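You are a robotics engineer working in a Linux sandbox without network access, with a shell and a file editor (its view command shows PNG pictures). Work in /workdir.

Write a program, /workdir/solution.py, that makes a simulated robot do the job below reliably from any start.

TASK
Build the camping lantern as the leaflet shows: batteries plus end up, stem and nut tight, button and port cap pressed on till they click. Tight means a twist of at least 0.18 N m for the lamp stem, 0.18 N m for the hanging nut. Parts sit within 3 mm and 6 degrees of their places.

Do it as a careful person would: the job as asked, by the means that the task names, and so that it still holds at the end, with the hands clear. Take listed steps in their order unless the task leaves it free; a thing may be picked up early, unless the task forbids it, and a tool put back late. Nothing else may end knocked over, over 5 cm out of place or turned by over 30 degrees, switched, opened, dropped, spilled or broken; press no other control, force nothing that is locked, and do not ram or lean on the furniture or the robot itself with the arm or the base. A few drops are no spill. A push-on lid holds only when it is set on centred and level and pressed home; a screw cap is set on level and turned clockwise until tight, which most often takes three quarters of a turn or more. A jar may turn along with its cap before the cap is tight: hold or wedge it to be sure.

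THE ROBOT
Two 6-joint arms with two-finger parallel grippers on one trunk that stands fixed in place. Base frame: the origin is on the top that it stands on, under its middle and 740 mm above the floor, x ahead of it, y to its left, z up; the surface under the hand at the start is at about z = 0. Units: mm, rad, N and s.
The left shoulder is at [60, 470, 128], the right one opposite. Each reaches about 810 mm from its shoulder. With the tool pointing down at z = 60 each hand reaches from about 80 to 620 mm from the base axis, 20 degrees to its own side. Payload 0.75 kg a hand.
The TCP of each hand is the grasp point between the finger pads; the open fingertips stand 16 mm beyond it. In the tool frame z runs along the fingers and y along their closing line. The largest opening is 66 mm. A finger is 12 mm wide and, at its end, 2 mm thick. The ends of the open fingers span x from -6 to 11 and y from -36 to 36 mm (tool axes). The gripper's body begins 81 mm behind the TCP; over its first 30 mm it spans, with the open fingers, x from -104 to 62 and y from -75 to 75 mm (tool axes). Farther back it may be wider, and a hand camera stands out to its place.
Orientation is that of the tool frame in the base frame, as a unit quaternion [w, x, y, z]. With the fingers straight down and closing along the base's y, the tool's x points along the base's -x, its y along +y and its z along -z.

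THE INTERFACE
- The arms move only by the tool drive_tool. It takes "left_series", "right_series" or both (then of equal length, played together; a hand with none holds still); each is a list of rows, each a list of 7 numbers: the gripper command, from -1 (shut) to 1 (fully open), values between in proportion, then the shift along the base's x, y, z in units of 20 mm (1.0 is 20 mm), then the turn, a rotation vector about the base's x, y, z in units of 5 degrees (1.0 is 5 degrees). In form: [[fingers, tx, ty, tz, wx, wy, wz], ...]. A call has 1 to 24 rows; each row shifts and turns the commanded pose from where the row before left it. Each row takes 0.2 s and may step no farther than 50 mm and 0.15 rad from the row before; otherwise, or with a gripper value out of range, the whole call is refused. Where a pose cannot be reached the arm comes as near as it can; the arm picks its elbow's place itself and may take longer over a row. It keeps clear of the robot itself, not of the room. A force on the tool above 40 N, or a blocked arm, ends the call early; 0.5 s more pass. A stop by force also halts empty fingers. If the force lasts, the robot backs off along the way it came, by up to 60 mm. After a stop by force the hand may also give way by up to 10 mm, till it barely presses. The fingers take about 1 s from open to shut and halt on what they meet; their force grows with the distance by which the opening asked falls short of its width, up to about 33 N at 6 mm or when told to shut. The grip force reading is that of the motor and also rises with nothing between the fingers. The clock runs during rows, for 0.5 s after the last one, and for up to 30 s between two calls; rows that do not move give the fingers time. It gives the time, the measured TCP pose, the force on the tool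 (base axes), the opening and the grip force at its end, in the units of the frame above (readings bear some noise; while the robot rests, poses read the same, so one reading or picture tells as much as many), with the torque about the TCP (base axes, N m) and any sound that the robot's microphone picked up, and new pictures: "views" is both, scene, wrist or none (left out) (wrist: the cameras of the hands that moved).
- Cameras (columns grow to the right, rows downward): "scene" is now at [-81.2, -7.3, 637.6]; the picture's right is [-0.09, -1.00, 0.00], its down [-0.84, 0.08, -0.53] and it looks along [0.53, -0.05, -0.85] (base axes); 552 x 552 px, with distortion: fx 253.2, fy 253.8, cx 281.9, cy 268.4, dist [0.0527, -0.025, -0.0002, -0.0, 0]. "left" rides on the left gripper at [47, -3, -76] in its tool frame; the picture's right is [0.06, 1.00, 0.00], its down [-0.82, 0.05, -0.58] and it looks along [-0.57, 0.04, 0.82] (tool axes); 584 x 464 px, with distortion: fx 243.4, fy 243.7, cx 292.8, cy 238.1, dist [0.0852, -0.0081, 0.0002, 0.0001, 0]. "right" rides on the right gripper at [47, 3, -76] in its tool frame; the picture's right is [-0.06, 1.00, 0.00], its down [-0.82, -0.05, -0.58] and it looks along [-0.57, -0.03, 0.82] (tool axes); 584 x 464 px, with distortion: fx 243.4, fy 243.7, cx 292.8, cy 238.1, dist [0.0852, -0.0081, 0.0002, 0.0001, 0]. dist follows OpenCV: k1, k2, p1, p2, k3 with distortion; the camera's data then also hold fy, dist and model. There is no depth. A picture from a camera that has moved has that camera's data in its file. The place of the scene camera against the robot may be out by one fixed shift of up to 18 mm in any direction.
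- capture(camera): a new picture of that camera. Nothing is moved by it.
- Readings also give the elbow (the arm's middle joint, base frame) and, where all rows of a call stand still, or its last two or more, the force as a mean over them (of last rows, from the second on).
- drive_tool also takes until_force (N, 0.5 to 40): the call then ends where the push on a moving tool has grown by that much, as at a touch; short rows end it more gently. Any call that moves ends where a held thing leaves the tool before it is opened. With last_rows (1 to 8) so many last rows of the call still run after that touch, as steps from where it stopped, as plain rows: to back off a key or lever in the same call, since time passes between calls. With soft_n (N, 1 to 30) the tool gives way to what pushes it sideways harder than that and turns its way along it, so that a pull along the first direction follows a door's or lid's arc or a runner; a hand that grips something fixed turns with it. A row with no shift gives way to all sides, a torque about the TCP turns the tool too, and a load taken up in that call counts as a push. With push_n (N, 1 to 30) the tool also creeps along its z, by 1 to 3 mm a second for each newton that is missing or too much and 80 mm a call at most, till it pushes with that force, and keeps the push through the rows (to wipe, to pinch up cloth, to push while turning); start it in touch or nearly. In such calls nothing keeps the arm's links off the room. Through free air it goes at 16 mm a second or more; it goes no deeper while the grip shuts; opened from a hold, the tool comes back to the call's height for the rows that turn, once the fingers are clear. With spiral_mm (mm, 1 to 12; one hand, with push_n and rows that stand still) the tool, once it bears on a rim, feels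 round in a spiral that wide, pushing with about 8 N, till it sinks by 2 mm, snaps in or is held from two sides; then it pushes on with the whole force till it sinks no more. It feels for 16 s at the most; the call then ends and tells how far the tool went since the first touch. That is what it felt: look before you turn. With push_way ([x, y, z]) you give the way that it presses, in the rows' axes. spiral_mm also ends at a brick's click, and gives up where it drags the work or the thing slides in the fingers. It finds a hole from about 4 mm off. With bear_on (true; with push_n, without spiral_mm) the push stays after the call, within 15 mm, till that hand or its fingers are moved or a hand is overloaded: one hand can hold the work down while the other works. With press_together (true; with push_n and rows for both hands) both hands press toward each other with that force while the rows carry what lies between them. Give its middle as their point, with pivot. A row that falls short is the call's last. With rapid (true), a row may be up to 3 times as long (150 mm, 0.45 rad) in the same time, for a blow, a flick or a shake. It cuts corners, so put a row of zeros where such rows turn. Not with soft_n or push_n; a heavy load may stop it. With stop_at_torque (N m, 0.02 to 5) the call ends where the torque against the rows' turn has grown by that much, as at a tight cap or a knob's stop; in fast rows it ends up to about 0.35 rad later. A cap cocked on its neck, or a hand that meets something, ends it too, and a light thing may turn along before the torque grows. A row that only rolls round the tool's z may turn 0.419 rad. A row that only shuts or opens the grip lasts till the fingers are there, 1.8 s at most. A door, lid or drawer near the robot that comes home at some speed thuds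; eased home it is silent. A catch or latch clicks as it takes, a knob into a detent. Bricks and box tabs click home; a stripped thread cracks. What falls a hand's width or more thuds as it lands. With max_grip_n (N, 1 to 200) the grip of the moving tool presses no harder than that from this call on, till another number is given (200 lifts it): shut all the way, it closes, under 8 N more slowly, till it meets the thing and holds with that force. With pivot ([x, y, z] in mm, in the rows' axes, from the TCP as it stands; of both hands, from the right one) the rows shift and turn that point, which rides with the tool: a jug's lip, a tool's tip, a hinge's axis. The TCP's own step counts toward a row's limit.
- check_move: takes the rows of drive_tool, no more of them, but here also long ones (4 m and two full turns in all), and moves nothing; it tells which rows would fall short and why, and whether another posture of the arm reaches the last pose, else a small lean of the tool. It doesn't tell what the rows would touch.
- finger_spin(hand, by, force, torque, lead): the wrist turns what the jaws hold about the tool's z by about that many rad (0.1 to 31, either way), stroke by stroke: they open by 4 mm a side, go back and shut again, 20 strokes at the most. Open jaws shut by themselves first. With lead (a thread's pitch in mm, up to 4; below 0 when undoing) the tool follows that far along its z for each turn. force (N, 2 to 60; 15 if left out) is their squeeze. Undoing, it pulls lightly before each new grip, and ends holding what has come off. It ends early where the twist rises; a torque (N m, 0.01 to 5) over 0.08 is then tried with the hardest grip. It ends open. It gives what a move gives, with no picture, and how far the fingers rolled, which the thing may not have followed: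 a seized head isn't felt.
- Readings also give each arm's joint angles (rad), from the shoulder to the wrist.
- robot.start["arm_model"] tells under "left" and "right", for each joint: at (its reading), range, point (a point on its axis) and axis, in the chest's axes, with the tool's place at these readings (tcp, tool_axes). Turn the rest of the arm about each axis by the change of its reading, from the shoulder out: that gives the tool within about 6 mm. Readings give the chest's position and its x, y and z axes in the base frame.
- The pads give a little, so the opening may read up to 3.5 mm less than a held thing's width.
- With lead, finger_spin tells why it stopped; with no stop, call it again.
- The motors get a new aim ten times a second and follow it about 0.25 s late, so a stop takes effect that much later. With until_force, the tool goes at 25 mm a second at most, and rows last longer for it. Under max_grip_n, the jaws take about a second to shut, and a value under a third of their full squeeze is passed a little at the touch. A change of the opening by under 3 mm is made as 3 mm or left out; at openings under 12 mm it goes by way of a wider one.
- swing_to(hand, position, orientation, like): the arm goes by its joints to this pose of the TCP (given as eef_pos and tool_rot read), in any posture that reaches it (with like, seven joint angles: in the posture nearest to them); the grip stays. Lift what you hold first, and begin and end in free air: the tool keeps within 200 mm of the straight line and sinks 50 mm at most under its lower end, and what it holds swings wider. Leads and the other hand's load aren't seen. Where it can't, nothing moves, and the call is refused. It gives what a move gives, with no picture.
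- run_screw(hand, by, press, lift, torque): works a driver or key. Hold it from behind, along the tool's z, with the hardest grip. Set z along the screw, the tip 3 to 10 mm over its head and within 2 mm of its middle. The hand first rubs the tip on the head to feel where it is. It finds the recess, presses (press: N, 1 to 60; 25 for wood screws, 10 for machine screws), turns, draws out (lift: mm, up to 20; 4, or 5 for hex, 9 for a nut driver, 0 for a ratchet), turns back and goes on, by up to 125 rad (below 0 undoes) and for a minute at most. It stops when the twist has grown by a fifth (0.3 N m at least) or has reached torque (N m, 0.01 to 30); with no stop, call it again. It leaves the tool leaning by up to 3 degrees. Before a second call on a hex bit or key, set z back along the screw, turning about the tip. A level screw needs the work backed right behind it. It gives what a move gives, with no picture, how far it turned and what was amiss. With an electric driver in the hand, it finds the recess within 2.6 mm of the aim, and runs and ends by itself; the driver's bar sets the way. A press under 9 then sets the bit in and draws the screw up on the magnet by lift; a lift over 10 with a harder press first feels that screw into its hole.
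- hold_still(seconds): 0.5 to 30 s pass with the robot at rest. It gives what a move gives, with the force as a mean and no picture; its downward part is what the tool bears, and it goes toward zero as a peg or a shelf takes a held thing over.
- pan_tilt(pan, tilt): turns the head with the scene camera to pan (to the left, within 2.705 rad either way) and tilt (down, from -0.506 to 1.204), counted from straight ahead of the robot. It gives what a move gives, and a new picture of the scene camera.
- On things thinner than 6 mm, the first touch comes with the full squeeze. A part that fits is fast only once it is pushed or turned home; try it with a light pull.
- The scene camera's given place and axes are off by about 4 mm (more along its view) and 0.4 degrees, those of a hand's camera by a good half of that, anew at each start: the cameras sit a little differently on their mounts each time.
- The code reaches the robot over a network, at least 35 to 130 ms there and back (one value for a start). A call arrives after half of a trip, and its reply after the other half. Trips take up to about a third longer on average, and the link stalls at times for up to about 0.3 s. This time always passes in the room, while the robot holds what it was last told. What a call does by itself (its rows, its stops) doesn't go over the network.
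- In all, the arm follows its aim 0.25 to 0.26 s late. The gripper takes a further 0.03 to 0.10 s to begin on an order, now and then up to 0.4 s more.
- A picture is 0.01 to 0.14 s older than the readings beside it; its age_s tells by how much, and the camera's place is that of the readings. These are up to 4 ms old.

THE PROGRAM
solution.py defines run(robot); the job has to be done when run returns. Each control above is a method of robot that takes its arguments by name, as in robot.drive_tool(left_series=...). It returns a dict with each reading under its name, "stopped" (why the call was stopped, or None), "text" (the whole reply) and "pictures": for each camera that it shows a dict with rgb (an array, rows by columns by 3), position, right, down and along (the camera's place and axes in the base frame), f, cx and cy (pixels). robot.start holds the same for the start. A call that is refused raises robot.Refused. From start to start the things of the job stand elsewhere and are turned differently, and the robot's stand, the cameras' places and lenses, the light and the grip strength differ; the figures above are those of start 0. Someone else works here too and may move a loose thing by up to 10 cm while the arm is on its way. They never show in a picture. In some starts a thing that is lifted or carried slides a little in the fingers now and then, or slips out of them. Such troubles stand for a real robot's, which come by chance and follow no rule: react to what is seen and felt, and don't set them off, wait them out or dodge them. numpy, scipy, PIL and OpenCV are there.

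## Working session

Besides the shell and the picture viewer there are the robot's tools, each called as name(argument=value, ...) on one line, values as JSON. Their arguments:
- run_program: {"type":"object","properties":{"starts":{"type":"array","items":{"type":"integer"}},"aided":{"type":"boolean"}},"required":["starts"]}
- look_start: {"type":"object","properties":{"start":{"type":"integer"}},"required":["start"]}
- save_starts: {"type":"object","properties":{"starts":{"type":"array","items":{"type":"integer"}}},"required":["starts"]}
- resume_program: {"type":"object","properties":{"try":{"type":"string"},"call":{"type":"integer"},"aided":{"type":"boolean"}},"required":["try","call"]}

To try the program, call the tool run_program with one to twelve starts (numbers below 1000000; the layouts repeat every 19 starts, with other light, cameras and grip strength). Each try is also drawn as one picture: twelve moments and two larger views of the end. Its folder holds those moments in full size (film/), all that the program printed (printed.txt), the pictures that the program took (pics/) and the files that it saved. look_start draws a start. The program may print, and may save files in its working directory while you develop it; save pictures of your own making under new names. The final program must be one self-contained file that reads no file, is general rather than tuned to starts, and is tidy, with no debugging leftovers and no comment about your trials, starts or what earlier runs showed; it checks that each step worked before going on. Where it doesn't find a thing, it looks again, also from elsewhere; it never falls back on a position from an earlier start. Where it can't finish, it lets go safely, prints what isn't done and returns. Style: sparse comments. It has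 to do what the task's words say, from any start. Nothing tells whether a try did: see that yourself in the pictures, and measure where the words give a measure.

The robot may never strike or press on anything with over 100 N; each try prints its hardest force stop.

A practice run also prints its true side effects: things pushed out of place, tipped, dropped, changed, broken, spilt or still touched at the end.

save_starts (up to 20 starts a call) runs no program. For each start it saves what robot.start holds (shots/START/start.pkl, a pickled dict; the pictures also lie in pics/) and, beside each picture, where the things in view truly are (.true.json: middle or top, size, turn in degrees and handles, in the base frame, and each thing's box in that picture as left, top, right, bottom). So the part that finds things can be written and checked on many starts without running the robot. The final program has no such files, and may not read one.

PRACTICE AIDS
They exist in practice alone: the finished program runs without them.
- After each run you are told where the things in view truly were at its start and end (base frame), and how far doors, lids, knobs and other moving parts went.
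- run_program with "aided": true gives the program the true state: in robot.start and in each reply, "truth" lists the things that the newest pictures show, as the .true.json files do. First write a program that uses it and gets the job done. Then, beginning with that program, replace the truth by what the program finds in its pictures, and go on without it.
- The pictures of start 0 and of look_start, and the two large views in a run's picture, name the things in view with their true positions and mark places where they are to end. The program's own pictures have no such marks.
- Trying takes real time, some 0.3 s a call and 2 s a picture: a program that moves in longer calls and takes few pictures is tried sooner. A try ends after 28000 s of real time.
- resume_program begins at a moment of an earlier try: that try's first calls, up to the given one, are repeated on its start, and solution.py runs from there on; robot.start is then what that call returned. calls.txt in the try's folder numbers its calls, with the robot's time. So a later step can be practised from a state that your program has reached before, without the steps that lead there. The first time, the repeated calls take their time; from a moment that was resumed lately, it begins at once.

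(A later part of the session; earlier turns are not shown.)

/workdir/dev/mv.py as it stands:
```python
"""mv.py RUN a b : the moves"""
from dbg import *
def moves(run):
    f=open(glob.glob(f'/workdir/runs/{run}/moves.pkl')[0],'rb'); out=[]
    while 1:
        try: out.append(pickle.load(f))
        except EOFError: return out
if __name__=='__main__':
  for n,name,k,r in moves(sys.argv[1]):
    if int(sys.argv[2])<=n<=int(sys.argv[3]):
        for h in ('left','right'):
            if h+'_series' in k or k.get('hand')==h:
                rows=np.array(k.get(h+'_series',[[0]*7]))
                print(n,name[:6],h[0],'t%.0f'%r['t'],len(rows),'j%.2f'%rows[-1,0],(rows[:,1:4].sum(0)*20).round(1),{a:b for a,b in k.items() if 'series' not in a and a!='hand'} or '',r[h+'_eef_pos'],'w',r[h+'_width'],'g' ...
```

run_program(starts=[45,65,48,53,55,40,23,37,108,109,110,111])

```text
start 45: the program ran to its end; ended at 2360 s after 1359 calls; force stops 0; side effects: none; picture: runs/040_start45/film.png
truly, at the start (base frame, mm): lantern base middle [341.0, -94.0, 50.0], turned 79.0 degrees; large battery middle [382.0, 63.0, 25.0], turned -63.0 degrees; guard rod middle [287.0, 349.0, 88.0], turned -102.0 degrees; large battery middle [244.0, 242.0, 25.0], turned 97.0 degrees; guard rod middle [329.0, 341.0, 88.0], turned -102.0 degrees; large battery middle [230.0, 35.0, 25.0], turned -9.0 degrees; guard rod middle [371.0, 332.0, 88.0], turned -102.0 degrees; large battery middle [425.0, 231.0, 25.0], turned -60.0 degrees; guard rod middle [413.0, 323.0, 88.0], turned -102.0 degrees; battery cover middle [91.0, 148.0, 23.0], turned 70.0 degrees; diffuser tube middle [331.0, 442.0, 37.0], turned -175.0 degrees; globe seal middle [188.0, -94.0, 4.0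], turned 137.0 degrees; lantern globe middle [537.0, -239.0, 50.0], turned 172.0 degrees; reflector disc middle [227.0, -499.0, 12.0], turned -155.0 degrees; lantern hood middle [566.0, -395.0, 20.0], turned 108.0 degrees; lamp stem middle [468.0, 312.0, 76.0], turned -102.0 degrees
truly, at the end (base frame, mm): lantern base middle [257.0, 28.0, 50.0], turned 61.0 degrees; guard rod middle [254.0, -15.0, 100.0], turned -159.0 degrees; guard rod middle [187.0, 23.0, 100.0], turned 111.0 degrees; guard rod middle [224.0, 90.0, 100.0], turned -149.0 degrees; battery cover middle [239.0, 38.0, 65.0], turned 89.0 degrees; globe seal middle [239.0, 38.0, 74.0], turned 163.0 degrees; lantern globe middle [239.0, 39.0, 128.0], turned -160.0 degrees; lantern hood middle [239.0, 38.0, 192.0], turned -178.0 degrees; hanging nut middle [239.0, 38.0, 234.0], turned -157.0 degrees; rod holder middle [379.0, 330.0, 18.0], turned -102.0 degrees
54 move battery [270. 138.   0.]
91 move battery [431.  57.   0.]
116 move base [241.  33.  -0.]
169 pick r cap 31 0 TROUBLE the cap is not where it was
235 pick l battery -44 0 TROUBLE the battery slipped in the fingers
354 pick l battery -59 0 TROUBLE the battery slipped in the fingers
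739 pick r globe 32 40 TROUBLE the globe is not where it was
745 pick r globe 17 40 TROUBLE the globe is not where it was
749 pick r globe 47 40 TROUBLE the globe is not where it was
END 1359
MARK 1359

start 65: the program ran to its end; ended at 2457 s after 1425 calls; force stops 0; side effects: none; picture: runs/040_start65/film.png
truly, at the start (base frame, mm): lantern base middle [218.0, -64.0, 50.0], turned 30.0 degrees; large battery middle [335.0, 142.0, 25.0], turned 40.0 degrees; guard rod middle [215.0, 266.0, 88.0], turned -89.0 degrees; large battery middle [421.0, -12.0, 25.0], turned 60.0 degrees; guard rod middle [258.0, 267.0, 88.0], turned -89.0 degrees; large battery middle [171.0, 132.0, 25.0], turned -79.0 degrees; guard rod middle [301.0, 267.0, 88.0], turned -89.0 degrees; large battery middle [494.0, 284.0, 25.0], turned 106.0 degrees; guard rod middle [344.0, 268.0, 88.0], turned -89.0 degrees; battery cover middle [274.0, 403.0, 23.0], turned 42.0 degrees; diffuser tube middle [397.0, 94.0, 37.0], turned -145.0 degrees; globe seal middle [195.0, -286.0, 4.0], turned -55.0 degrees; lantern globe middle [538.0, -253.0, 50.0], turned -83.0 degrees; reflector disc middle [321.0, -296.0, 12.0], turned 87.0 degrees; lantern hood middle [473.0, -426.0, 20.0], turned 5.0 degrees; lamp stem middle [400.0, 269.0, 76.0], turned -89.0 degrees
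truly, at the end (base frame, mm): lantern base middle [184.0, -34.0, 50.0], turned 32.0 degrees; guard rod middle [227.0, -30.0, 100.0], turned -51.0 degrees; guard rod middle [159.0, -70.0, 100.0], turned 164.0 degrees; guard rod middle [120.0, -5.0, 100.0], turned -87.0 degrees; guard rod middle [186.0, 36.0, 100.0], turned 163.0 degrees; battery cover middle [174.0, -17.0, 65.0], turned -21.0 degrees; diffuser tube middle [174.0, -18.0, 125.0], turned -176.0 degrees; globe seal middle [174.0, -17.0, 74.0], turned 60.0 degrees; lantern globe middle [174.0, -17.0, 128.0], turned 1.0 degrees; lantern hood middle [173.0, -17.0, 192.0], turned 78.0 degrees; hanging nut middle [173.0, -17.0, 234.0], turned -144.0 degrees; dimmer button middle [203.0, -99.0, 51.0], turned 91.0 degrees; rod holder middle [309.0, 268.0, 18.0], turned -89.0 degrees
52 move base [181. -18.  -0.]
105 move cap [  77. -355.    0.]
105 move cap [  77. -355.    0.]
105 install cap TROUBLE the cap is hard to get at
106 move cap [  77. -355.    0.]
106 move cap [  77. -355.    0.]
106 install cap TROUBLE the cap is hard to get at
107 move cap [  77. -355.    0.]
107 move cap [  77. -355.    0.]
107 install cap TROUBLE the cap is hard to get at
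113 move cap [  81. -354.   -0.]
113 move cap [  81. -354.   -0.]
113 install cap TROUBLE the cap is hard to get at
119 move cap [  80. -352.   -0.]
152 move cap [ 249. -180.   -0.]
152 install cap TROUBLE the cap had to be moved
186 lay_aside r 
186 lay_over cap 
734 pick r globe 47 30 TROUBLE the globe is not where it was
738 pick r globe 47 30 TROUBLE the globe is not where it was
742 pick r globe 47 30 TROUBLE the globe is not where it was
1258 move nut [ 132. -239.   16.]
1258 install nut TROUBLE the nut had to be moved
END 1425
MARK 1425

start 48: the program ran to its end; ended at 2321 s after 1335 calls; force stops 0; side effects: none; picture: runs/040_start48/film.png
truly, at the start (base frame, mm): lantern base middle [307.0, -18.0, 50.0], turned -108.0 degrees; large battery middle [133.0, 95.0, 25.0], turned 69.0 degrees; guard rod middle [218.0, 299.0, 88.0], turned -94.0 degrees; large battery middle [206.0, 371.0, 25.0], turned -41.0 degrees; guard rod middle [260.0, 296.0, 88.0], turned -94.0 degrees; large battery middle [346.0, 420.0, 25.0], turned 15.0 degrees; guard rod middle [303.0, 293.0, 88.0], turned -94.0 degrees; large battery middle [229.0, -137.0, 25.0], turned 103.0 degrees; guard rod middle [346.0, 289.0, 88.0], turned -94.0 degrees; battery cover middle [355.0, 178.0, 23.0], turned -93.0 degrees; diffuser tube middle [112.0, 275.0, 37.0], turned 37.0 degrees; globe seal middle [78.0, -239.0, 4.0], turned 20.0 degrees; lantern globe middle [385.0, -198.0, 50.0], turned -91.0 degrees; reflector disc middle [265.0, -240.0, 12.0], turned -83.0 degrees; lantern hood middle [491.0, -358.0, 20.0], turned -19.0 degrees; lamp stem middle [402.0, 285.0, 76.0], turned -94.0 degrees
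truly, at the end (base frame, mm): lantern base middle [233.0, 50.0, 50.0], turned -104.0 degrees; guard rod middle [206.0, 18.0, 100.0], turned 164.0 degrees; guard rod middle [225.0, 92.0, 100.0], turned -135.0 degrees; battery cover middle [253.0, 45.0, 65.0], turned -106.0 degrees; globe seal middle [253.0, 45.0, 74.0], turned 94.0 degrees; lantern globe middle [253.0, 46.0, 128.0], turned -20.0 degrees; lantern hood middle [253.0, 46.0, 192.0], turned 38.0 degrees; hanging nut middle [253.0, 46.0, 234.0], turned 163.0 degrees; dimmer button middle [174.0, 83.0, 51.0], turned 72.0 degrees; port cap middle [166.0, 46.0, 50.0], turned 57.0 degrees; rod holder middle [312.0, 292.0, 18.0], turned -94.0 degrees
65 move button [168. 198.  -0.]
90 move base [246.  41.  -0.]
END 1335
MARK 1335

start 53: the program ran to its end; ended at 692 s after 360 calls; force stops 0; side effects: none; picture: runs/040_start53/film.png
truly, at the start (base frame, mm): lantern base middle [304.0, 111.0, 50.0], turned -177.0 degrees; large battery middle [101.0, 65.0, 25.0], turned 30.0 degrees; guard rod middle [189.0, 404.0, 88.0], turned -84.0 degrees; large battery middle [444.0, 117.0, 25.0], turned -18.0 degrees; guard rod middle [232.0, 409.0, 88.0], turned -83.0 degrees; large battery middle [166.0, 70.0, 25.0], turned 81.0 degrees; guard rod middle [275.0, 413.0, 88.0], turned -84.0 degrees; large battery middle [490.0, 435.0, 25.0], turned -151.0 degrees; guard rod middle [317.0, 417.0, 88.0], turned -84.0 degrees; battery cover middle [299.0, 285.0, 23.0], turned -44.0 degrees; diffuser tube middle [187.0, 147.0, 37.0], turned 115.0 degrees; globe seal middle [309.0, -125.0, 4.0], turned 66.0 degrees; lantern globe middle [444.0, -77.0, 50.0], turned 11.0 degrees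; reflector disc middle [158.0, -221.0, 12.0], turned 62.0 degrees; lantern hood middle [540.0, -244.0, 20.0], turned -161.0 degrees; lamp stem middle [373.0, 423.0, 76.0], turned -84.0 degrees
truly, at the end (base frame, mm): lantern base middle [259.0, 58.0, 50.0], turned 145.0 degrees; large battery middle [101.0, 65.0, 25.0], turned 30.0 degrees; guard rod middle [189.0, 404.0, 88.0], turned -84.0 degrees; large battery middle [390.0, 41.0, 25.0], turned -16.0 degrees; guard rod middle [232.0, 409.0, 88.0], turned -83.0 degrees; large battery middle [137.0, -96.0, 25.0], turned 81.0 degrees; guard rod middle [275.0, 413.0, 88.0], turned -84.0 degrees; large battery middle [490.0, 435.0, 25.0], turned -151.0 degrees; guard rod middle [317.0, 417.0, 88.0], turned -84.0 degrees; battery cover middle [299.0, 285.0, 23.0], turned -44.0 degrees; diffuser tube middle [152.0, 203.0, 37.0], turned 131.0 degrees; globe seal middle [309.0, -125.0, 4.0], turned 66.0 degrees; lantern globe middle [444.0, -77.0, 50.0], turned 11.0 degrees; reflector disc middle [158.0, -221.0, 12.0], turned 62.0 degrees; lantern hood middle [540.0, -244.0, 20.0], turned -161.0 degrees; lamp stem middle [373.0, 423.0, 76.0], turned -84.0 degrees
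34 pick l diffuser -71 0 TROUBLE the diffuser slipped in the fingers
78 move diffuser [149. 202.   0.]
116 move battery [131. -99.   0.]
140 move base [242.  38.  -0.]
  224 drive_tool heard: thud
234 install cap TROUBLE the cap fell off
269 move cap [369. 179.   9.]
269 install cap TROUBLE the cap had to be moved
314 install cap TROUBLE the cap fell off
318 move cap [247. 130.  -0.]
318 lay_over cap 
320 move cap [246. 130.  -0.]
320 lay_over cap 
322 move cap [247. 130.  -0.]
322 lay_over cap 
322 hunt cap TROUBLE the ends of the cap cannot be told apart
328 move cap [248. 130.  -0.]
328 lay_over cap 
330 move cap [248. 130.  -0.]
330 move cap [248. 130.  -0.]
330 install cap TROUBLE the cap is hard to get at
336 move cap [249. 130.   0.]
336 move cap [249. 130.   0.]
336 install cap TROUBLE the cap is hard to get at
342 move cap [247. 129.  -0.]
342 lay_over cap 
344 move cap [248. 130.  -0.]
344 lay_over cap 
346 move cap [247. 130.   0.]
346 move cap [247. 130.   0.]
346 install cap TROUBLE the cap is hard to get at
352 move cap [248. 130.  -0.]
352 move cap [248. 130.  -0.]
352 install cap TROUBLE the cap is hard to get at
358 move cap [247. 129.  -0.]
358 move cap [247. 129.  -0.]
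358 install cap TROUBLE the cap is hard to get at
Stopped because the cap is hard to get at. Not done: cap, battery, battery, battery, battery, cover, stem, seal, diffuser, globe, rod, rod, rod, rod, reflector, hood, nut.
END 360
MARK 360

start 55: the program ran to its end; ended at 816 s after 421 calls; force stops 0; side effects: none; picture: runs/040_start55/film.png
truly, at the start (base frame, mm): lantern base middle [336.0, -120.0, 50.0], turned -90.0 degrees; large battery middle [151.0, 327.0, 25.0], turned -13.0 degrees; guard rod middle [263.0, 248.0, 88.0], turned -92.0 degrees; large battery middle [198.0, 193.0, 25.0], turned 158.0 degrees; guard rod middle [306.0, 246.0, 88.0], turned -92.0 degrees; large battery middle [446.0, 154.0, 25.0], turned -144.0 degrees; guard rod middle [349.0, 245.0, 88.0], turned -92.0 degrees; large battery middle [404.0, 13.0, 25.0], turned 141.0 degrees; guard rod middle [392.0, 243.0, 88.0], turned -92.0 degrees; battery cover middle [305.0, 122.0, 23.0], turned -79.0 degrees; diffuser tube middle [157.0, -36.0, 37.0], turned 56.0 degrees; globe seal middle [170.0, -345.0, 4.0], turned 177.0 degrees; lantern globe middle [407.0, -332.0, 50.0], turned -115.0 degrees; reflector disc middle [273.0, -425.0, 12.0], turned -91.0 degrees; lantern hood middle [581.0, -409.0, 20.0], turned 174.0 degrees; lamp stem middle [448.0, 241.0, 76.0], turned -92.0 degrees
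truly, at the end (base frame, mm): lantern base middle [166.0, -28.0, 50.0], turned -69.0 degrees; large battery middle [151.0, 327.0, 25.0], turned -13.0 degrees; guard rod middle [263.0, 248.0, 88.0], turned -92.0 degrees; large battery middle [195.0, -48.0, 37.0], turned 172.0 degrees; guard rod middle [306.0, 246.0, 88.0], turned -92.0 degrees; large battery middle [446.0, 154.0, 25.0], turned -144.0 degrees; guard rod middle [349.0, 245.0, 88.0], turned -92.0 degrees; large battery middle [404.0, 13.0, 25.0], turned 141.0 degrees; guard rod middle [392.0, 243.0, 88.0], turned -92.0 degrees; battery cover middle [305.0, 122.0, 23.0], turned -79.0 degrees; diffuser tube middle [149.0, -203.0, 37.0], turned 58.0 degrees; globe seal middle [170.0, -345.0, 4.0], turned 177.0 degrees; lantern globe middle [407.0, -332.0, 50.0], turned -115.0 degrees; reflector disc middle [273.0, -425.0, 12.0], turned -91.0 degrees; lantern hood middle [581.0, -409.0, 20.0], turned 174.0 degrees; lamp stem middle [448.0, 241.0, 76.0], turned -92.0 degrees
58 move diffuser [ 151. -201.    0.]
99 move nut [ 210. -223.   16.]
122 move base [185. -18.  -0.]
274 pick l battery -69 -20 TROUBLE the battery is not where it was
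282 pick l battery -69 -20 TROUBLE the battery is not where it was
290 pick l battery -69 -20 TROUBLE the battery is not where it was
301 pick l battery -54 -20 TROUBLE the battery is not where it was
311 hunt battery TROUBLE the ends of the battery cannot be told apart
338 hunt battery TROUBLE the ends of the battery cannot be told apart
352 pick l battery -84 -20 TROUBLE the battery is not where it was
370 pick l battery -54 -20 TROUBLE the battery is not where it was
420 hunt battery TROUBLE the battery is nowhere to be seen
Stopped because the battery is nowhere to be seen. Not done: battery, battery, battery, cover, stem, seal, diffuser, globe, rod, rod, rod, rod, reflector, hood, nut.
END 421
MARK 421

start 40: the program ran to its end; ended at 2331 s after 1317 calls; force stops 0; side effects: none; picture: runs/040_start40/film.png
truly, at the start (base frame, mm): lantern base middle [276.0, -69.0, 50.0], turned -94.0 degrees; large battery middle [162.0, 103.0, 25.0], turned 166.0 degrees; guard rod middle [298.0, 291.0, 88.0], turned -94.0 degrees; large battery middle [349.0, 379.0, 25.0], turned -118.0 degrees; guard rod middle [340.0, 288.0, 88.0], turned -94.0 degrees; large battery middle [58.0, 258.0, 25.0], turned 100.0 degrees; guard rod middle [383.0, 285.0, 88.0], turned -94.0 degrees; large battery middle [160.0, 36.0, 25.0], turned -27.0 degrees; guard rod middle [426.0, 283.0, 88.0], turned -94.0 degrees; battery cover middle [360.0, 136.0, 23.0], turned -94.0 degrees; diffuser tube middle [181.0, 322.0, 37.0], turned -18.0 degrees; globe seal middle [109.0, -204.0, 4.0], turned 130.0 degrees; lantern globe middle [380.0, -292.0, 50.0], turned -81.0 degrees; reflector disc middle [223.0, -376.0, 12.0], turned -85.0 degrees; lantern hood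 middle [379.0, -485.0, 20.0], turned 121.0 degrees; lamp stem middle [482.0, 279.0, 76.0], turned -94.0 degrees
truly, at the end (base frame, mm): lantern base middle [166.0, -23.0, 50.0], turned -84.0 degrees; guard rod middle [151.0, -64.0, 100.0], turned -176.0 degrees; guard rod middle [144.0, 14.0, 100.0], turned -118.0 degrees; guard rod middle [220.0, 21.0, 100.0], turned 153.0 degrees; guard rod middle [227.0, -56.0, 100.0], turned -118.0 degrees; battery cover middle [186.0, -22.0, 65.0], turned -112.0 degrees; diffuser tube middle [185.0, -21.0, 125.0], turned 176.0 degrees; globe seal middle [186.0, -22.0, 74.0], turned -100.0 degrees; lantern globe middle [186.0, -21.0, 128.0], turned -45.0 degrees; reflector disc middle [185.0, -21.0, 183.0], turned -24.0 degrees; lantern hood middle [185.0, -21.0, 192.0], turned -172.0 degrees; hanging nut middle [186.0, -21.0, 234.0], turned -179.0 degrees; dimmer button middle [100.0, -11.0, 51.0], turned 65.0 degrees; port cap middle [103.0, -49.0, 50.0], turned -86.0 degrees; rod holder middle [392.0, 285.0, 18.0], turned -94.0 degrees
62 move battery [190. 162.   0.]
84 move base [185. -19.  -0.]
923 post r    TROUBLE no free way for the right arm
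923 park l TROUBLE no free way for the left arm
925 park l TROUBLE no free way for the left arm
1130 brace l  TROUBLE no free way for the left arm
1294 install nut TROUBLE the nut fell off
1296 hunt nut TROUBLE no free way for the right arm
1301 hunt nut TROUBLE no free way for the right arm
1303 hunt nut TROUBLE no free way for the right arm
1308 hunt nut TROUBLE no free way for the right arm
1314 hunt nut TROUBLE no free way for the right arm
1316 hunt nut TROUBLE no free way for the right arm
1317 hunt nut TROUBLE no free way for the right arm
Stopped because no free way for the right arm. Not done: nut.
END 1317
MARK 1317

start 23: the program ran to its end; ended at 2349 s after 1366 calls; force stops 0; side effects: none; picture: runs/040_start23/film.png
truly, at the start (base frame, mm): lantern base middle [232.0, -30.0, 50.0], turned -94.0 degrees; large battery middle [345.0, -108.0, 25.0], turned 90.0 degrees; guard rod middle [228.0, 303.0, 88.0], turned -92.0 degrees; large battery middle [366.0, 413.0, 25.0], turned -43.0 degrees; guard rod middle [271.0, 301.0, 88.0], turned -92.0 degrees; large battery middle [417.0, 225.0, 25.0], turned -116.0 degrees; guard rod middle [314.0, 300.0, 88.0], turned -92.0 degrees; large battery middle [185.0, 169.0, 25.0], turned -29.0 degrees; guard rod middle [357.0, 298.0, 88.0], turned -92.0 degrees; battery cover middle [286.0, 120.0, 23.0], turned 13.0 degrees; diffuser tube middle [441.0, 410.0, 37.0], turned 179.0 degrees; globe seal middle [-25.0, -219.0, 4.0], turned -15.0 degrees; lantern globe middle [461.0, -298.0, 50.0], turned -24.0 degrees; reflector disc middle [227.0, -300.0, 12.0], turned -115.0 degrees; lantern hood middle [429.0, -449.0, 20.0], turned -83.0 degrees; lamp stem middle [413.0, 296.0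, 76.0], turned -92.0 degrees
truly, at the end (base frame, mm): lantern base middle [164.0, -16.0, 50.0], turned -95.0 degrees; guard rod middle [142.0, -53.0, 100.0], turned 177.0 degrees; guard rod middle [148.0, 24.0, 100.0], turned -123.0 degrees; guard rod middle [225.0, 17.0, 100.0], turned 144.0 degrees; guard rod middle [219.0, -59.0, 100.0], turned -135.0 degrees; battery cover middle [184.0, -19.0, 65.0], turned -3.0 degrees; diffuser tube middle [183.0, -18.0, 125.0], turned 104.0 degrees; globe seal middle [184.0, -18.0, 74.0], turned 71.0 degrees; lantern globe middle [183.0, -18.0, 128.0], turned 15.0 degrees; lantern hood middle [183.0, -17.0, 192.0], turned -30.0 degrees; hanging nut middle [183.0, -18.0, 234.0], turned 158.0 degrees; dimmer button middle [100.0, 7.0, 51.0], turned -39.0 degrees; port cap middle [97.0, -30.0, 50.0], turned -42.0 degrees; rod holder middle [323.0, 300.0, 18.0], turned -92.0 degrees
51 move base [183. -18.  -0.]
END 1366
MARK 1366

start 37: the program ran to its end; ended at 2286 s after 1312 calls; force stops 0; side effects: none; picture: runs/040_start37/film.png
truly, at the start (base frame, mm): lantern base middle [327.0, -6.0, 50.0], turned -80.0 degrees; large battery middle [325.0, -144.0, 25.0], turned -106.0 degrees; guard rod middle [281.0, 393.0, 88.0], turned -86.0 degrees; large battery middle [587.0, 415.0, 25.0], turned -174.0 degrees; guard rod middle [324.0, 396.0, 88.0], turned -86.0 degrees; large battery middle [453.0, 304.0, 25.0], turned 148.0 degrees; guard rod middle [367.0, 399.0, 88.0], turned -86.0 degrees; large battery middle [340.0, 272.0, 25.0], turned -71.0 degrees; guard rod middle [410.0, 402.0, 88.0], turned -86.0 degrees; battery cover middle [356.0, 164.0, 23.0], turned -137.0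 degrees; diffuser tube middle [152.0, 294.0, 37.0], turned 82.0 degrees; globe seal middle [139.0, -194.0, 4.0], turned 108.0 degrees; lantern globe middle [244.0, -397.0, 50.0], turned -149.0 degrees; reflector disc middle [351.0, -228.0, 12.0], turned -99.0 degrees; lantern hood middle [521.0, -370.0, 20.0], turned -69.0 degrees; lamp stem middle [466.0, 406.0, 76.0], turned -86.0 degrees
truly, at the end (base frame, mm): lantern base middle [225.0, 38.0, 50.0], turned -59.0 degrees; guard rod middle [229.0, -5.0, 100.0], turned 179.0 degrees; guard rod middle [189.0, 61.0, 100.0], turned -91.0 degrees; guard rod middle [256.0, 101.0, 100.0], turned -179.0 degrees; battery cover middle [242.0, 48.0, 65.0], turned -149.0 degrees; diffuser tube middle [242.0, 47.0, 125.0], turned -38.0 degrees; globe seal middle [242.0, 48.0, 74.0], turned 91.0 degrees; lantern globe middle [242.0, 49.0, 128.0], turned 123.0 degrees; lantern hood middle [242.0, 48.0, 192.0], turned -8.0 degrees; lamp stem middle [242.0, 48.0, 156.0], turned -107.0 degrees; hanging nut middle [658.0, -172.0, 17.0], turned -74.0 degrees; dimmer button middle [160.0, 20.0, 51.0], turned -43.0 degrees; port cap middle [180.0, -13.0, 50.0], turned -138.0 degrees; rod holder middle [375.0, 400.0, 18.0], turned -86.0 degrees
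52 move base [235.  45.  -0.]
111 pick r cap 45 20 TROUBLE the cap is not where it was
675 pick r globe -106 40 TROUBLE the globe is not where it was
1283 move nut [ 645. -152.   16.]
1283 move nut [ 645. -152.   16.]
1283 install nut TROUBLE the nut is hard to get at
1285 move nut [ 645. -150.   16.]
1285 move nut [ 645. -150.   16.]
1285 install nut TROUBLE the nut is hard to get at
1286 move nut [ 645. -150.   16.]
1286 move nut [ 645. -150.   16.]
1286 install nut TROUBLE the nut is hard to get at
1290 move nut [ 644. -152.   16.]
1290 move nut [ 644. -152.   16.]
1290 install nut TROUBLE the nut is hard to get at
1295 move nut [ 644. -152.   16.]
1295 move nut [ 644. -152.   16.]
1295 install nut TROUBLE the nut is hard to get at
1299 move nut [ 645. -151.   16.]
1299 move nut [ 645. -151.   16.]
1299 install nut TROUBLE the nut is hard to get at
1303 move nut [ 644. -152.   16.]
1303 move nut [ 644. -152.   16.]
1303 install nut TROUBLE the nut is hard to get at
1307 move nut [ 645. -151.   16.]
1307 move nut [ 645. -151.   16.]
1307 install nut TROUBLE the nut is hard to get at
1311 move nut [ 644. -152.   16.]
1311 move nut [ 644. -152.   16.]
1311 install nut TROUBLE the nut is hard to get at
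Stopped because the nut is hard to get at. Not done: nut.
END 1312
MARK 1312

start 108: the program ran to its end; ended at 2390 s after 1171 calls; force stops 0; side effects: none; picture: runs/040_start108/film.png
truly, at the start (base frame, mm): lantern base middle [411.0, 9.0, 50.0], turned -175.0 degrees; large battery middle [199.0, 99.0, 25.0], turned 117.0 degrees; guard rod middle [275.0, 296.0, 88.0], turned -86.0 degrees; large battery middle [291.0, 440.0, 25.0], turned 150.0 degrees; guard rod middle [318.0, 299.0, 88.0], turned -86.0 degrees; large battery middle [240.0, 230.0, 25.0], turned 170.0 degrees; guard rod middle [361.0, 302.0, 88.0], turned -86.0 degrees; large battery middle [294.0, 205.0, 25.0], turned -165.0 degrees; guard rod middle [404.0, 305.0, 88.0], turned -86.0 degrees; battery cover middle [432.0, 189.0, 23.0], turned 150.0 degrees; diffuser tube middle [121.0, 299.0, 37.0], turned -3.0 degrees; globe seal middle [288.0, -82.0, 4.0], turned -26.0 degrees; lantern globe middle [496.0, -427.0, 50.0], turned 178.0 degrees; reflector disc middle [400.0, -212.0, 12.0], turned -97.0 degrees; lantern hood middle [277.0, -385.0, 20.0], turned 100.0 degrees; lamp stem middle [460.0, 309.0, 76.0], turned -86.0 degrees
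truly, at the end (base frame, mm): lantern base middle [257.0, 52.0, 50.0], turned 112.0 degrees; guard rod middle [274.0, 296.0, 88.0], turned -86.0 degrees; guard rod middle [317.0, 299.0, 88.0], turned -86.0 degrees; guard rod middle [360.0, 302.0, 88.0], turned -86.0 degrees; guard rod middle [294.0, 342.0, 3.0], turned -94.0 degrees; battery cover middle [239.0, 44.0, 65.0], turned 120.0 degrees; diffuser tube middle [238.0, 43.0, 125.0], turned -139.0 degrees; globe seal middle [238.0, 44.0, 76.0], turned 11.0 degrees; lantern globe middle [241.0, 48.0, 130.0], turned -78.0 degrees; reflector disc middle [400.0, -212.0, 12.0], turned -97.0 degrees; lantern hood middle [277.0, -385.0, 20.0], turned 100.0 degrees; lamp stem middle [238.0, 44.0, 156.0], turned -125.0 degrees; hanging nut middle [503.0, -202.0, 17.0], turned -83.0 degrees; dimmer button middle [324.0, 59.0, 51.0], turned 145.0 degrees; port cap middle [310.0, 94.0, 50.0], turned -9.0 degrees; rod holder middle [369.0, 303.0, 18.0], turned -86.0 degrees
64 move battery [171. 200.   0.]
96 move seal [ 288. -162.   -0.]
119 move base [237.  46.  -0.]
134 TEST DROP button
  137 drive_tool heard: thud
139 install button TROUBLE test drop
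268 TEST DROP battery
271 install battery TROUBLE test drop
571 brace r  TROUBLE no free way for the right arm
865 TEST DROP rod
  868 drive_tool heard: thud
870 install rod TROUBLE test drop
909 hunt rod TROUBLE the rod is nowhere to be seen
946 hunt rod TROUBLE the rod is nowhere to be seen
985 hunt rod TROUBLE the rod is nowhere to be seen
1022 hunt rod TROUBLE the rod is nowhere to be seen
1059 hunt rod TROUBLE the rod is nowhere to be seen
1096 hunt rod TROUBLE the rod is nowhere to be seen
1133 hunt rod TROUBLE the rod is nowhere to be seen
1169 hunt rod TROUBLE the rod is nowhere to be seen
Stopped because the rod is nowhere to be seen. Not done: rod, rod, rod, rod, reflector, hood, nut.
END 1171
MARK 1171

start 109: the program ran to its end; ended at 2732 s after 1583 calls; force stops 0; side effects: none; picture: runs/040_start109/film.png
truly, at the start (base frame, mm): lantern base middle [286.0, 9.0, 50.0], turned -83.0 degrees; large battery middle [401.0, -91.0, 25.0], turned 145.0 degrees; guard rod middle [317.0, 355.0, 88.0], turned -82.0 degrees; large battery middle [336.0, -116.0, 25.0], turned -136.0 degrees; guard rod middle [359.0, 361.0, 88.0], turned -82.0 degrees; large battery middle [355.0, 266.0, 25.0], turned 78.0 degrees; guard rod middle [402.0, 368.0, 88.0], turned -82.0 degrees; large battery middle [154.0, 85.0, 25.0], turned 110.0 degrees; guard rod middle [444.0, 374.0, 88.0], turned -82.0 degrees; battery cover middle [376.0, 165.0, 23.0], turned -75.0 degrees; diffuser tube middle [137.0, 241.0, 37.0], turned -7.0 degrees; globe seal middle [237.0, 133.0, 4.0], turned -146.0 degrees; lantern globe middle [473.0, -180.0, 50.0], turned -93.0 degrees; reflector disc middle [346.0, -219.0, 12.0], turned 75.0 degrees; lantern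 hood middle [581.0, -324.0, 20.0], turned -80.0 degrees; lamp stem middle [500.0, 382.0, 76.0], turned -82.0 degrees
truly, at the end (base frame, mm): lantern base middle [182.0, 21.0, 50.0], turned -68.0 degrees; guard rod middle [179.0, -22.0, 100.0], turned -143.0 degrees; guard rod middle [150.0, 50.0, 100.0], turned -100.0 degrees; battery cover middle [200.0, 28.0, 65.0], turned -100.0 degrees; globe seal middle [201.0, 28.0, 74.0], turned -163.0 degrees; lantern globe middle [200.0, 28.0, 128.0], turned -49.0 degrees; lantern hood middle [200.0, 28.0, 192.0], turned -24.0 degrees; hanging nut middle [200.0, 29.0, 234.0], turned 127.0 degrees; dimmer button middle [115.0, 13.0, 51.0], turned 154.0 degrees; port cap middle [129.0, -22.0, 50.0], turned 54.0 degrees; rod holder middle [411.0, 369.0, 18.0], turned -82.0 degrees
60 move battery [190. 199.   0.]
82 move base [198.  16.  -0.]
146 TEST DROP cap
  149 drive_tool heard: thud
151 install cap TROUBLE test drop
227 TEST DROP battery
230 install battery TROUBLE test drop
271 move battery [ 313. -129.   13.]
271 install battery TROUBLE the battery had to be moved
573 brace r  TROUBLE no free way for the right arm
732 TEST DROP diffuser
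  735 drive_tool heard: thud
737 install diffuser TROUBLE test drop
1182 install rod TROUBLE no free way for the left arm
END 1583
MARK 1583

start 110: the program ran to its end; ended at 3189 s after 1808 calls; force stops 1, the hardest at 40 N; side effects: none; picture: runs/040_start110/film.png
truly, at the start (base frame, mm): lantern base middle [304.0, 111.0, 50.0], turned -177.0 degrees; large battery middle [101.0, 65.0, 25.0], turned 30.0 degrees; guard rod middle [189.0, 404.0, 88.0], turned -84.0 degrees; large battery middle [444.0, 117.0, 25.0], turned -18.0 degrees; guard rod middle [232.0, 409.0, 88.0], turned -84.0 degrees; large battery middle [166.0, 70.0, 25.0], turned 81.0 degrees; guard rod middle [276.0, 411.0, 88.0], turned -90.0 degrees; large battery middle [490.0, 435.0, 25.0], turned -151.0 degrees; guard rod middle [317.0, 417.0, 88.0], turned -84.0 degrees; battery cover middle [299.0, 285.0, 23.0], turned -44.0 degrees; diffuser tube middle [187.0, 147.0, 37.0], turned 115.0 degrees; globe seal middle [309.0, -125.0, 4.0], turned 66.0 degrees; lantern globe middle [444.0, -77.0, 50.0], turned 11.0 degrees; reflector disc middle [158.0, -221.0, 12.0], turned 62.0 degrees; lantern hood middle [540.0, -244.0, 20.0], turned -161.0 degrees; lamp stem middle [373.0, 423.0, 76.0], turned -84.0 degrees
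truly, at the end (base frame, mm): lantern base middle [261.0, 58.0, 50.0], turned 137.0 degrees; guard rod middle [246.0, 98.0, 100.0], turned -125.0 degrees; guard rod middle [250.0, -11.0, 100.0], turned -155.0 degrees; guard rod middle [193.0, 41.0, 100.0], turned 92.0 degrees; battery cover middle [248.0, 43.0, 65.0], turned -75.0 degrees; globe seal middle [248.0, 43.0, 74.0], turned -175.0 degrees; lantern globe middle [248.0, 43.0, 128.0], turned 25.0 degrees; lantern hood middle [248.0, 44.0, 192.0], turned -104.0 degrees; hanging nut middle [248.0, 43.0, 234.0], turned -19.0 degrees; port cap middle [291.0, 119.0, 50.0], turned 121.0 degrees; rod holder middle [282.0, 417.0, 18.0], turned -86.0 degrees
57 move diffuser [150. 202.   0.]
89 move battery [ 131. -100.    0.]
111 move base [243.  37.  -0.]
228 TEST DROP battery
231 install battery TROUBLE test drop
266 move battery  TROUBLE the left arm stopped in row 4 (left hand): the force on the tool passed its
289 lay_aside l 
289 install battery TROUBLE the battery was badly held
309 TEST DROP battery
312 install battery TROUBLE test drop
352 move battery [371. 177.  13.]
352 install battery TROUBLE the battery had to be moved
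1248 install rod TROUBLE the rod does not go on
1276 lay_aside l 
1276 install rod TROUBLE the rod was badly held
1290 pick l rod -27 -20 TROUBLE the rod is not in the grip
1304 pick l rod -27 -20 TROUBLE the rod is not in the grip
1308 pick l rod -27 -20 TROUBLE the rod is not where it was
1513 install reflector TROUBLE the base is not where it was
1516 park r TROUBLE the reflector slipped in the fingers
1635 TEST DROP nut
  1638 drive_tool heard: thud
1640 install nut TROUBLE test drop
END 1808
MARK 1808

start 111: the program ran to its end; ended at 568 s after 273 calls; force stops 0; side effects: none; picture: runs/040_start111/film.png
truly, at the start (base frame, mm): lantern base middle [283.0, 62.0, 50.0], turned -82.0 degrees; large battery middle [400.0, 188.0, 25.0], turned -29.0 degrees; guard rod middle [308.0, 424.0, 88.0], turned -83.0 degrees; large battery middle [226.0, 422.0, 25.0], turned 129.0 degrees; guard rod middle [351.0, 429.0, 88.0], turned -83.0 degrees; large battery middle [113.0, 200.0, 25.0], turned -153.0 degrees; guard rod middle [393.0, 434.0, 88.0], turned -83.0 degrees; large battery middle [344.0, 364.0, 25.0], turned -151.0 degrees; guard rod middle [436.0, 439.0, 88.0], turned -83.0 degrees; battery cover middle [291.0, 224.0, 23.0], turned -95.0 degrees; diffuser tube middle [201.0, 515.0, 37.0], turned -176.0 degrees; globe seal middle [123.0, -78.0, 4.0], turned 39.0 degrees; lantern globe middle [262.0, -334.0, 50.0], turned 175.0 degrees; reflector disc middle [362.0, -116.0, 12.0], turned -180.0 degrees; lantern hood middle [447.0, -277.0, 20.0], turned -179.0 degrees; lamp stem middle [492.0, 445.0, 76.0], turned -83.0 degrees
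truly, at the end (base frame, mm): lantern base middle [227.0, 36.0, 50.0], turned -87.0 degrees; large battery middle [400.0, 188.0, 25.0], turned -29.0 degrees; guard rod middle [308.0, 424.0, 88.0], turned -83.0 degrees; large battery middle [189.0, 466.0, 13.0], turned -140.0 degrees; guard rod middle [351.0, 429.0, 88.0], turned -83.0 degrees; large battery middle [113.0, 200.0, 25.0], turned -153.0 degrees; guard rod middle [393.0, 434.0, 88.0], turned -83.0 degrees; large battery middle [344.0, 364.0, 25.0], turned -151.0 degrees; guard rod middle [436.0, 439.0, 88.0], turned -83.0 degrees; battery cover middle [291.0, 224.0, 23.0], turned -95.0 degrees; diffuser tube middle [151.0, 317.0, 37.0], turned -177.0 degrees; globe seal middle [123.0, -78.0, 4.0], turned 39.0 degrees; lantern globe middle [262.0, -334.0, 50.0], turned 175.0 degrees; reflector disc middle [362.0, -116.0, 12.0], turned -180.0 degrees; lantern hood middle [447.0, -277.0, 20.0], turned -179.0 degrees; lamp stem middle [492.0, 445.0, 76.0], turned -83.0 degrees
53 move base [246.  39.  -0.]
68 TEST DROP button
  71 drive_tool heard: thud
73 install button TROUBLE test drop
203 TEST DROP battery
206 install battery TROUBLE test drop
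214 move battery [203. 451.  13.]
214 move battery [203. 451.  13.]
244 move diffuser [151. 320.   0.]
244 install battery TROUBLE the battery is hard to get at
245 move battery [203. 450.  13.]
245 move battery [203. 450.  13.]
245 install battery TROUBLE the battery is hard to get at
249 move battery [202. 450.  13.]
249 move battery [202. 450.  13.]
249 install battery TROUBLE the battery is hard to get at
254 move battery [203. 451.  13.]
254 move battery [203. 451.  13.]
254 install battery TROUBLE the battery is hard to get at
258 move battery [203. 451.  13.]
258 move battery [203. 451.  13.]
258 install battery TROUBLE the battery is hard to get at
262 move battery [203. 451.  13.]
262 move battery [203. 451.  13.]
262 install battery TROUBLE the battery is hard to get at
266 move battery [202. 451.  13.]
266 move battery [202. 451.  13.]
266 install battery TROUBLE the battery is hard to get at
271 move battery [203. 450.  13.]
271 move battery [203. 450.  13.]
271 install battery TROUBLE the battery is hard to get at
Stopped because the battery is hard to get at. Not done: battery, battery, battery, battery, cover, stem, seal, diffuser, globe, rod, rod, rod, rod, reflector, hood, nut.
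END 273
MARK 273
```

```bash
cd /workdir/dev; cp -r ../src /tmp/src_040; cat lg.py see.py; python lg.py 040_start53 185 330 220
```

```text
"""lg.py RUN a b [width]: log lines between call numbers"""
import sys,glob,re
f=glob.glob(f'/workdir/runs/{sys.argv[1]}/log.txt')[0]; a,b=int(sys.argv[2]),int(sys.argv[3]); w=int(sys.argv[4]) if len(sys.argv)>4 else 400; n=0
for l in open(f):
    l=re.sub(r"\s*\d+ \w+ truth: .*","",l); l=re.sub(r"truth: .*","",l); l=re.sub(r"\d+ drive_tool stopped.*changed by as.*","~",l)
    m=re.search(r'(?:^|\s)(\d+) [a-z]',l)
    if m: n=int(m[1])
    l=re.sub(r'\s+',' ',l.replace('(array(','').replace(' ,',',')).strip()
    if a<=n<=b and l and not re.match(r'\d+ (post|park|release|approach|brace)[ a-z]*$',l): print(l if len(l)<w else l[:w//3]+' ... '+l[-2*w//3:])
"""see.py RUN [kind] n n n : overlays after the look"""
from devjob import *
cv2.imwrite('/workdir/v/z.png',np.zeros((8,8,3),np.uint8)); run=sys.argv[1]; a=sys.argv[2:]; kind=None; dots=True; ims=[]
for n in a:
    if n=='raw': dots=False; continue
    if n=='dots': dots=True; continue
    if n=='all': kind=None; continue
    if not n.isdigit(): kind=n; continue
    j,arm=moment(run,int(n)); v,seen=j.look(arm)
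    if kind:
        k,*pad=kind.split(':'); t=min(j.every(k),key=lambda t:min(norm(t.middle-x.at) for x in j.arms) if t.known else 1e9)
        im=zoom(j.world,v,t,size=340,pad=float(pad[0]) if pad else 1.5,dots=dots)
    else: im=overlay(j.world,v,1 if len(a)>2 else 2,flip=bool(arm),mask=False,things=None if dots else [Thing(Filter(),'cap')])
    cv2.putText(im,n,(4,16),0,.55,(0,255,255),2); ims.append(im)
tile(ims,min(len(ims),4 if kind else 2))
185 install cap
185 survey
190 look s leaf:0.81,0 base:0.86,0 hood:0.78,0
190 survey
190 pick r cap 69 30
192 look r cap:0.97,1 hood:0.86,1
194 look r cap:0.97,0 hood:0.85,0 !glob
197 look r cap:0.96,0 hood:0.86,1 !glob
202 look r cap:0.98,1 hood:0.87,0 [-394.1, 234.1, 56.9]), 0.5, 0.9750839, 16.5)
202 pick r cap 69 30 w16.5
207 look r base:0.85,3 [ 18.2, -83.3, 60.9]), 0.3, 0.9786147, 17.0)
208 look l base:0.75,5 !cap [ 18.2, -83.3, 60.9]), 0.3, False, 17.0)
(-0.4 1.9 56.9 F0) 210 look r base:0.83,1 [ 17.9, -82.6, 57.1]), 0.7, 0.97713697, 17.3)
211 look l base:0.74,1 [ 17.4, -82.4, 57.5]), 0.9, 0.46682835, 17.3)
(-1.2 1.0 55.9 F-1)(-0.6 -1.3 52.6 F1)(-0.2 -0.2 52.0 F-1)(-0.1 -0.2 51.3 ... e_tool stopped: stopped in row 4 (right hand): it sank and bears again, or is held fro the right tool went since the first touch: [-1.7, 0.7, -7.5]
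224 drive_tool heard: thud
227 look r base:0.87,1 !cap
228 look l base:0.77,0 !diff !cap
cap False [ 0. -0. 38.8] 0.0
229 survey
234 look s leaf:0.83,0 base:0.87,0 hood:0.77,0
234 survey
234 install cap TROUBLE the cap fell off
234 install cap
234 survey
235 look s leaf:0.86,0 hood:0.78,0 cove:0.82,0
235 survey
235 hunt cap
238 look l leaf:0.58,5 !hood:0.18,1 !seal !glob
238 hunt cap [438. 6. 9.] lean 90 yaw 22
238 move cap
238 pick l cap 292 20
240 look l cap:0.90,2 leaf:0.93,2 !hood
242 look l cap:0.88,1 leaf:0.93,10 !hood !glob
245 look l cap:0.86,2 leaf:0.47,4 !hood !glob
250 look l cap:0.83,1 leaf:0.90,3 !hood [-175.4, -72.4, 61.1]), 89.7, 0.827805, 14.9)
250 pick l cap 292 20 w14.9
252 look l cap:0.82,1 leaf:0.83,0 base:0.90,2 !batt !seal [ -30.9, -187.1, 78.3]), 89.7, 0.8208486, 14.9)
~
267 survey
269 look s leaf:0.93,0 base:0.87,0 hood:0.78,0 !batt
269 survey
269 move cap [369. 179. 9.]
269 install cap TROUBLE the cap had to be moved
269 install cap
269 survey
270 look s leaf:0.91,0 hood:0.79,0 cove:0.82,0
270 survey
270 pick l cap -23 -20
272 look l cap:0.91,1 leaf:0.91,3 !base:0.44,12
274 look l cap:0.94,1 leaf:0.95,4 base:0.63,6
277 look l cap:0.94,2 leaf:0.95,9 base:0.77,1
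281 look l cap:0.74,1 leaf:0.76,1 base:0.61,1 [ -24., -187.8, 65.7]), 89.7, 0.7427575, 16.5)
281 pick l cap -23 -20 w16.5
286 look l base:0.46,2 leaf:0.67,19 !butt !glob [ 12.7, -85.7, 75. ]), 0.4, 0.836174, 16.5)
287 look r base:0.79,2 leaf:0.97,3 !diff !cap [ 12.9, -85.4, 75.2]), 0.4, False, 16.5)
(-1.7 -0.5 62.9 F4)(-0.1 -0.3 60.6 F4)(0.0 -0.5 58.5 F4) 291 look l !base:0.24,25 leaf:0.62,1 !cove:0.04,0 !batt !glob [ 18.7, -84.7, 59.3]), 0.7, 0.91265523, 17.3)
292 look r base:0.78,2 leaf:0.97,1 !diff !cap [ 18.3, -84.9, 59.3]), 0.7, False, 17.3)
(-0.6 0.7 56.9 F4)(-0.3 0.9 55.0 F5)(0.2 -0.4 53.2 F4)(0.4 -0.8 51.0 F4)(-0.1 0.0 50.2 F4)(0.2 -0.3 48.1 F6)(0.2 -0.3 48.1 F6)(0.1 -0.2 48.0 F11)(-0.2 0.1 47.6 F15)(-1.4 -0.0 43.6 F10)~
308 look l !base:0.45,1 leaf:0.66,15 !batt !butt !cap !glob
309 look r base:0.79,0 leaf:0.95,1 !diff !cap
cap False [-0. 0. 43.5] 0.0
310 survey
314 look s leaf:0.81,0 base:0.86,2 hood:0.78,0
314 survey
314 install cap TROUBLE the cap fell off
314 install cap
314 survey
315 look s leaf:0.83,0 hood:0.78,0 cove:0.81,0
315 survey
315 hunt cap
318 look l leaf:0.77,1 base:0.77,10 !cove:0.25,1 !glob
318 lay_over cap
318 move cap
318 move cap [247. 130. -0.]
318 lay_over cap
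320 look l leaf:0.74,2 base:0.78,3 !glob
320 lay_over cap
320 move cap
320 move cap [246. 130. -0.]
320 lay_over cap
322 look l leaf:0.73,0 base:0.77,1 !glob
322 lay_over cap
322 move cap
322 move cap [247. 130. -0.]
322 lay_over cap
322 hunt cap TROUBLE the ends of the cap cannot be told apart
322 install cap TROUBLE the ends of the cap cannot be told apart
322 install cap
322 survey
325 look s leaf:0.89,0 hood:0.77,0 cove:0.81,0
325 survey
325 hunt cap
328 look l leaf:0.75,0 base:0.73,4 cove:0.79,6 !glob
328 lay_over cap
328 move cap
328 move cap [248. 130. -0.]
328 lay_over cap
330 look l leaf:0.75,1 base:0.78,5 cove:0.76,1 !glob
330 hunt cap [248. 130. 8.] lean 0 yaw 0
330 move cap
330 move cap [248. 130. -0.]
330 move cap
330 move cap [248. 130. -0.]
330 install cap TROUBLE the cap is hard to get at
330 install cap
330 survey
```

```bash
cd /workdir/dev; python lg.py 040_start53 211 226 900; python mv.py 040_start53 211 226; python see.py 040_start53 cap:4 210 211 227 228 291 292 308 309
```

```text
211 look l base:0.74,1 [ 17.4, -82.4, 57.5]), 0.9, 0.46682835, 17.3)
(-1.2 1.0 55.9 F-1)(-0.6 -1.3 52.6 F1)(-0.2 -0.2 52.0 F-1)(-0.1 -0.2 51.3 F2)(-0.1 -0.2 48.4 F4)(-0.2 -0.8 48.4 F4)(-0.1 -0.9 48.1 F5)(-0.3 -1.1 47.6 F9)(-0.1 -1.3 46.9 F9)~ 222 drive_tool stopped: stopped in row 4 (right hand): it sank and bears again, or is held fro the right tool went since the first touch: [-1.7, 0.7, -7.5]
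224 drive_tool heard: thud
212 drive_ r t394 4 j-1.00 [ 0.5  1.4 -1.9]  [281.5, 121.4, 84.0] w 17.3 g 11.8 F [-9.4, -17.9, -1.4]  
213 drive_ r t395 4 j-1.00 [-0.1  0.9 -1.9]  [282.5, 123.3, 80.7] w 17.3 g 11.8 F [-2.7, -3.7, 1.3]  
214 drive_ r t396 4 j-1.00 [-0.7 -0.4 -2. ]  [281.6, 122.7, 80.1] w 17.3 g 12.1 F [-8.8, -16.3, -1.3]  
215 drive_ r t398 4 j-1.00 [-0.1  0.  -2.5]  [281.6, 122.8, 79.4] w 17.3 g 11.9 F [-5.7, -8.8, 1.8]  
216 drive_ r t399 4 j-1.00 [-0.1 -0.1 -2.5]  [281.6, 122.7, 76.5] w 17.3 g 11.6 F [-1.1, -1.3, 3.7]  
217 drive_ r t400 4 j-1.00 [-0.1 -0.  -2. ]  [282.0, 123.1, 76.5] w 17.3 g 12.1 F [0.2, 2.2, 3.8]  
218 drive_ r t402 4 j-1.00 [-0.4 -0.3 -2.5]  [282.3, 123.1, 76.2] w 17.3 g 11.7 F [-1.2, -1.2, 5.4]  
219 drive_ r t403 4 j-1.00 [-1.2 -0.2 -2.8]  [282.4, 123.2, 75.7] w 17.3 g 12.1 F [1.1, 0.5, 8.8]  
220 drive_ r t405 4 j-1.00 [-0.6 -0.3 -2.5]  [282.2, 123.5, 75.0] w 17.6 g 12.0 F [2.2, 5.0, 9.1]  
221 drive_ r t406 12 j-1.00 [ 0.  0. 18.] {'until_force': 0.5} [281.9, 122.1, 79.4] w 17.3 g 12.3 F [-9.1, -17.1, -0.7] stopped in row 2 (right hand): the force on the tool changed 
222 drive_ r t411 4 j-1.00 [0. 0. 0.] {'push_n': 8, 'push_way': [0, 0, -1], 'spiral_mm': 3} [281.8, 123.1, 66.8] w 16.2 g 8.2 F [1.0, 1.2, 1.0] stopped in row 4 (right hand): it sank and bears again, or i 
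223 drive_ r t413 9 j-1.00 [0. 0. 0.] {'max_grip_n': 1} [281.8, 123.1, 66.9] w 16.5 g 3.2 F [-0.2, -0.2, 0.1]  
224 drive_ r t416 9 j-0.12 [0. 0. 0.] {'max_grip_n': 1} [283.6, 122.4, 67.1] w 28.6 g 0.1 F [1.1, 1.5, 0.8]  thud
225 drive_ r t417 1 j-0.12 [0. 0. 0.] {'max_grip_n': 200} [283.6, 122.4, 67.1] w 28.6 g 0.1 F [0.7, 1.7, 0.2]  
226 drive_ r t418 5 j-0.12 [ 0.2  1.1 44.8]  [282.9, 124.0, 95.6] w 28.6 g 0.1 F [1.9, 3.3, -6.4]  
```

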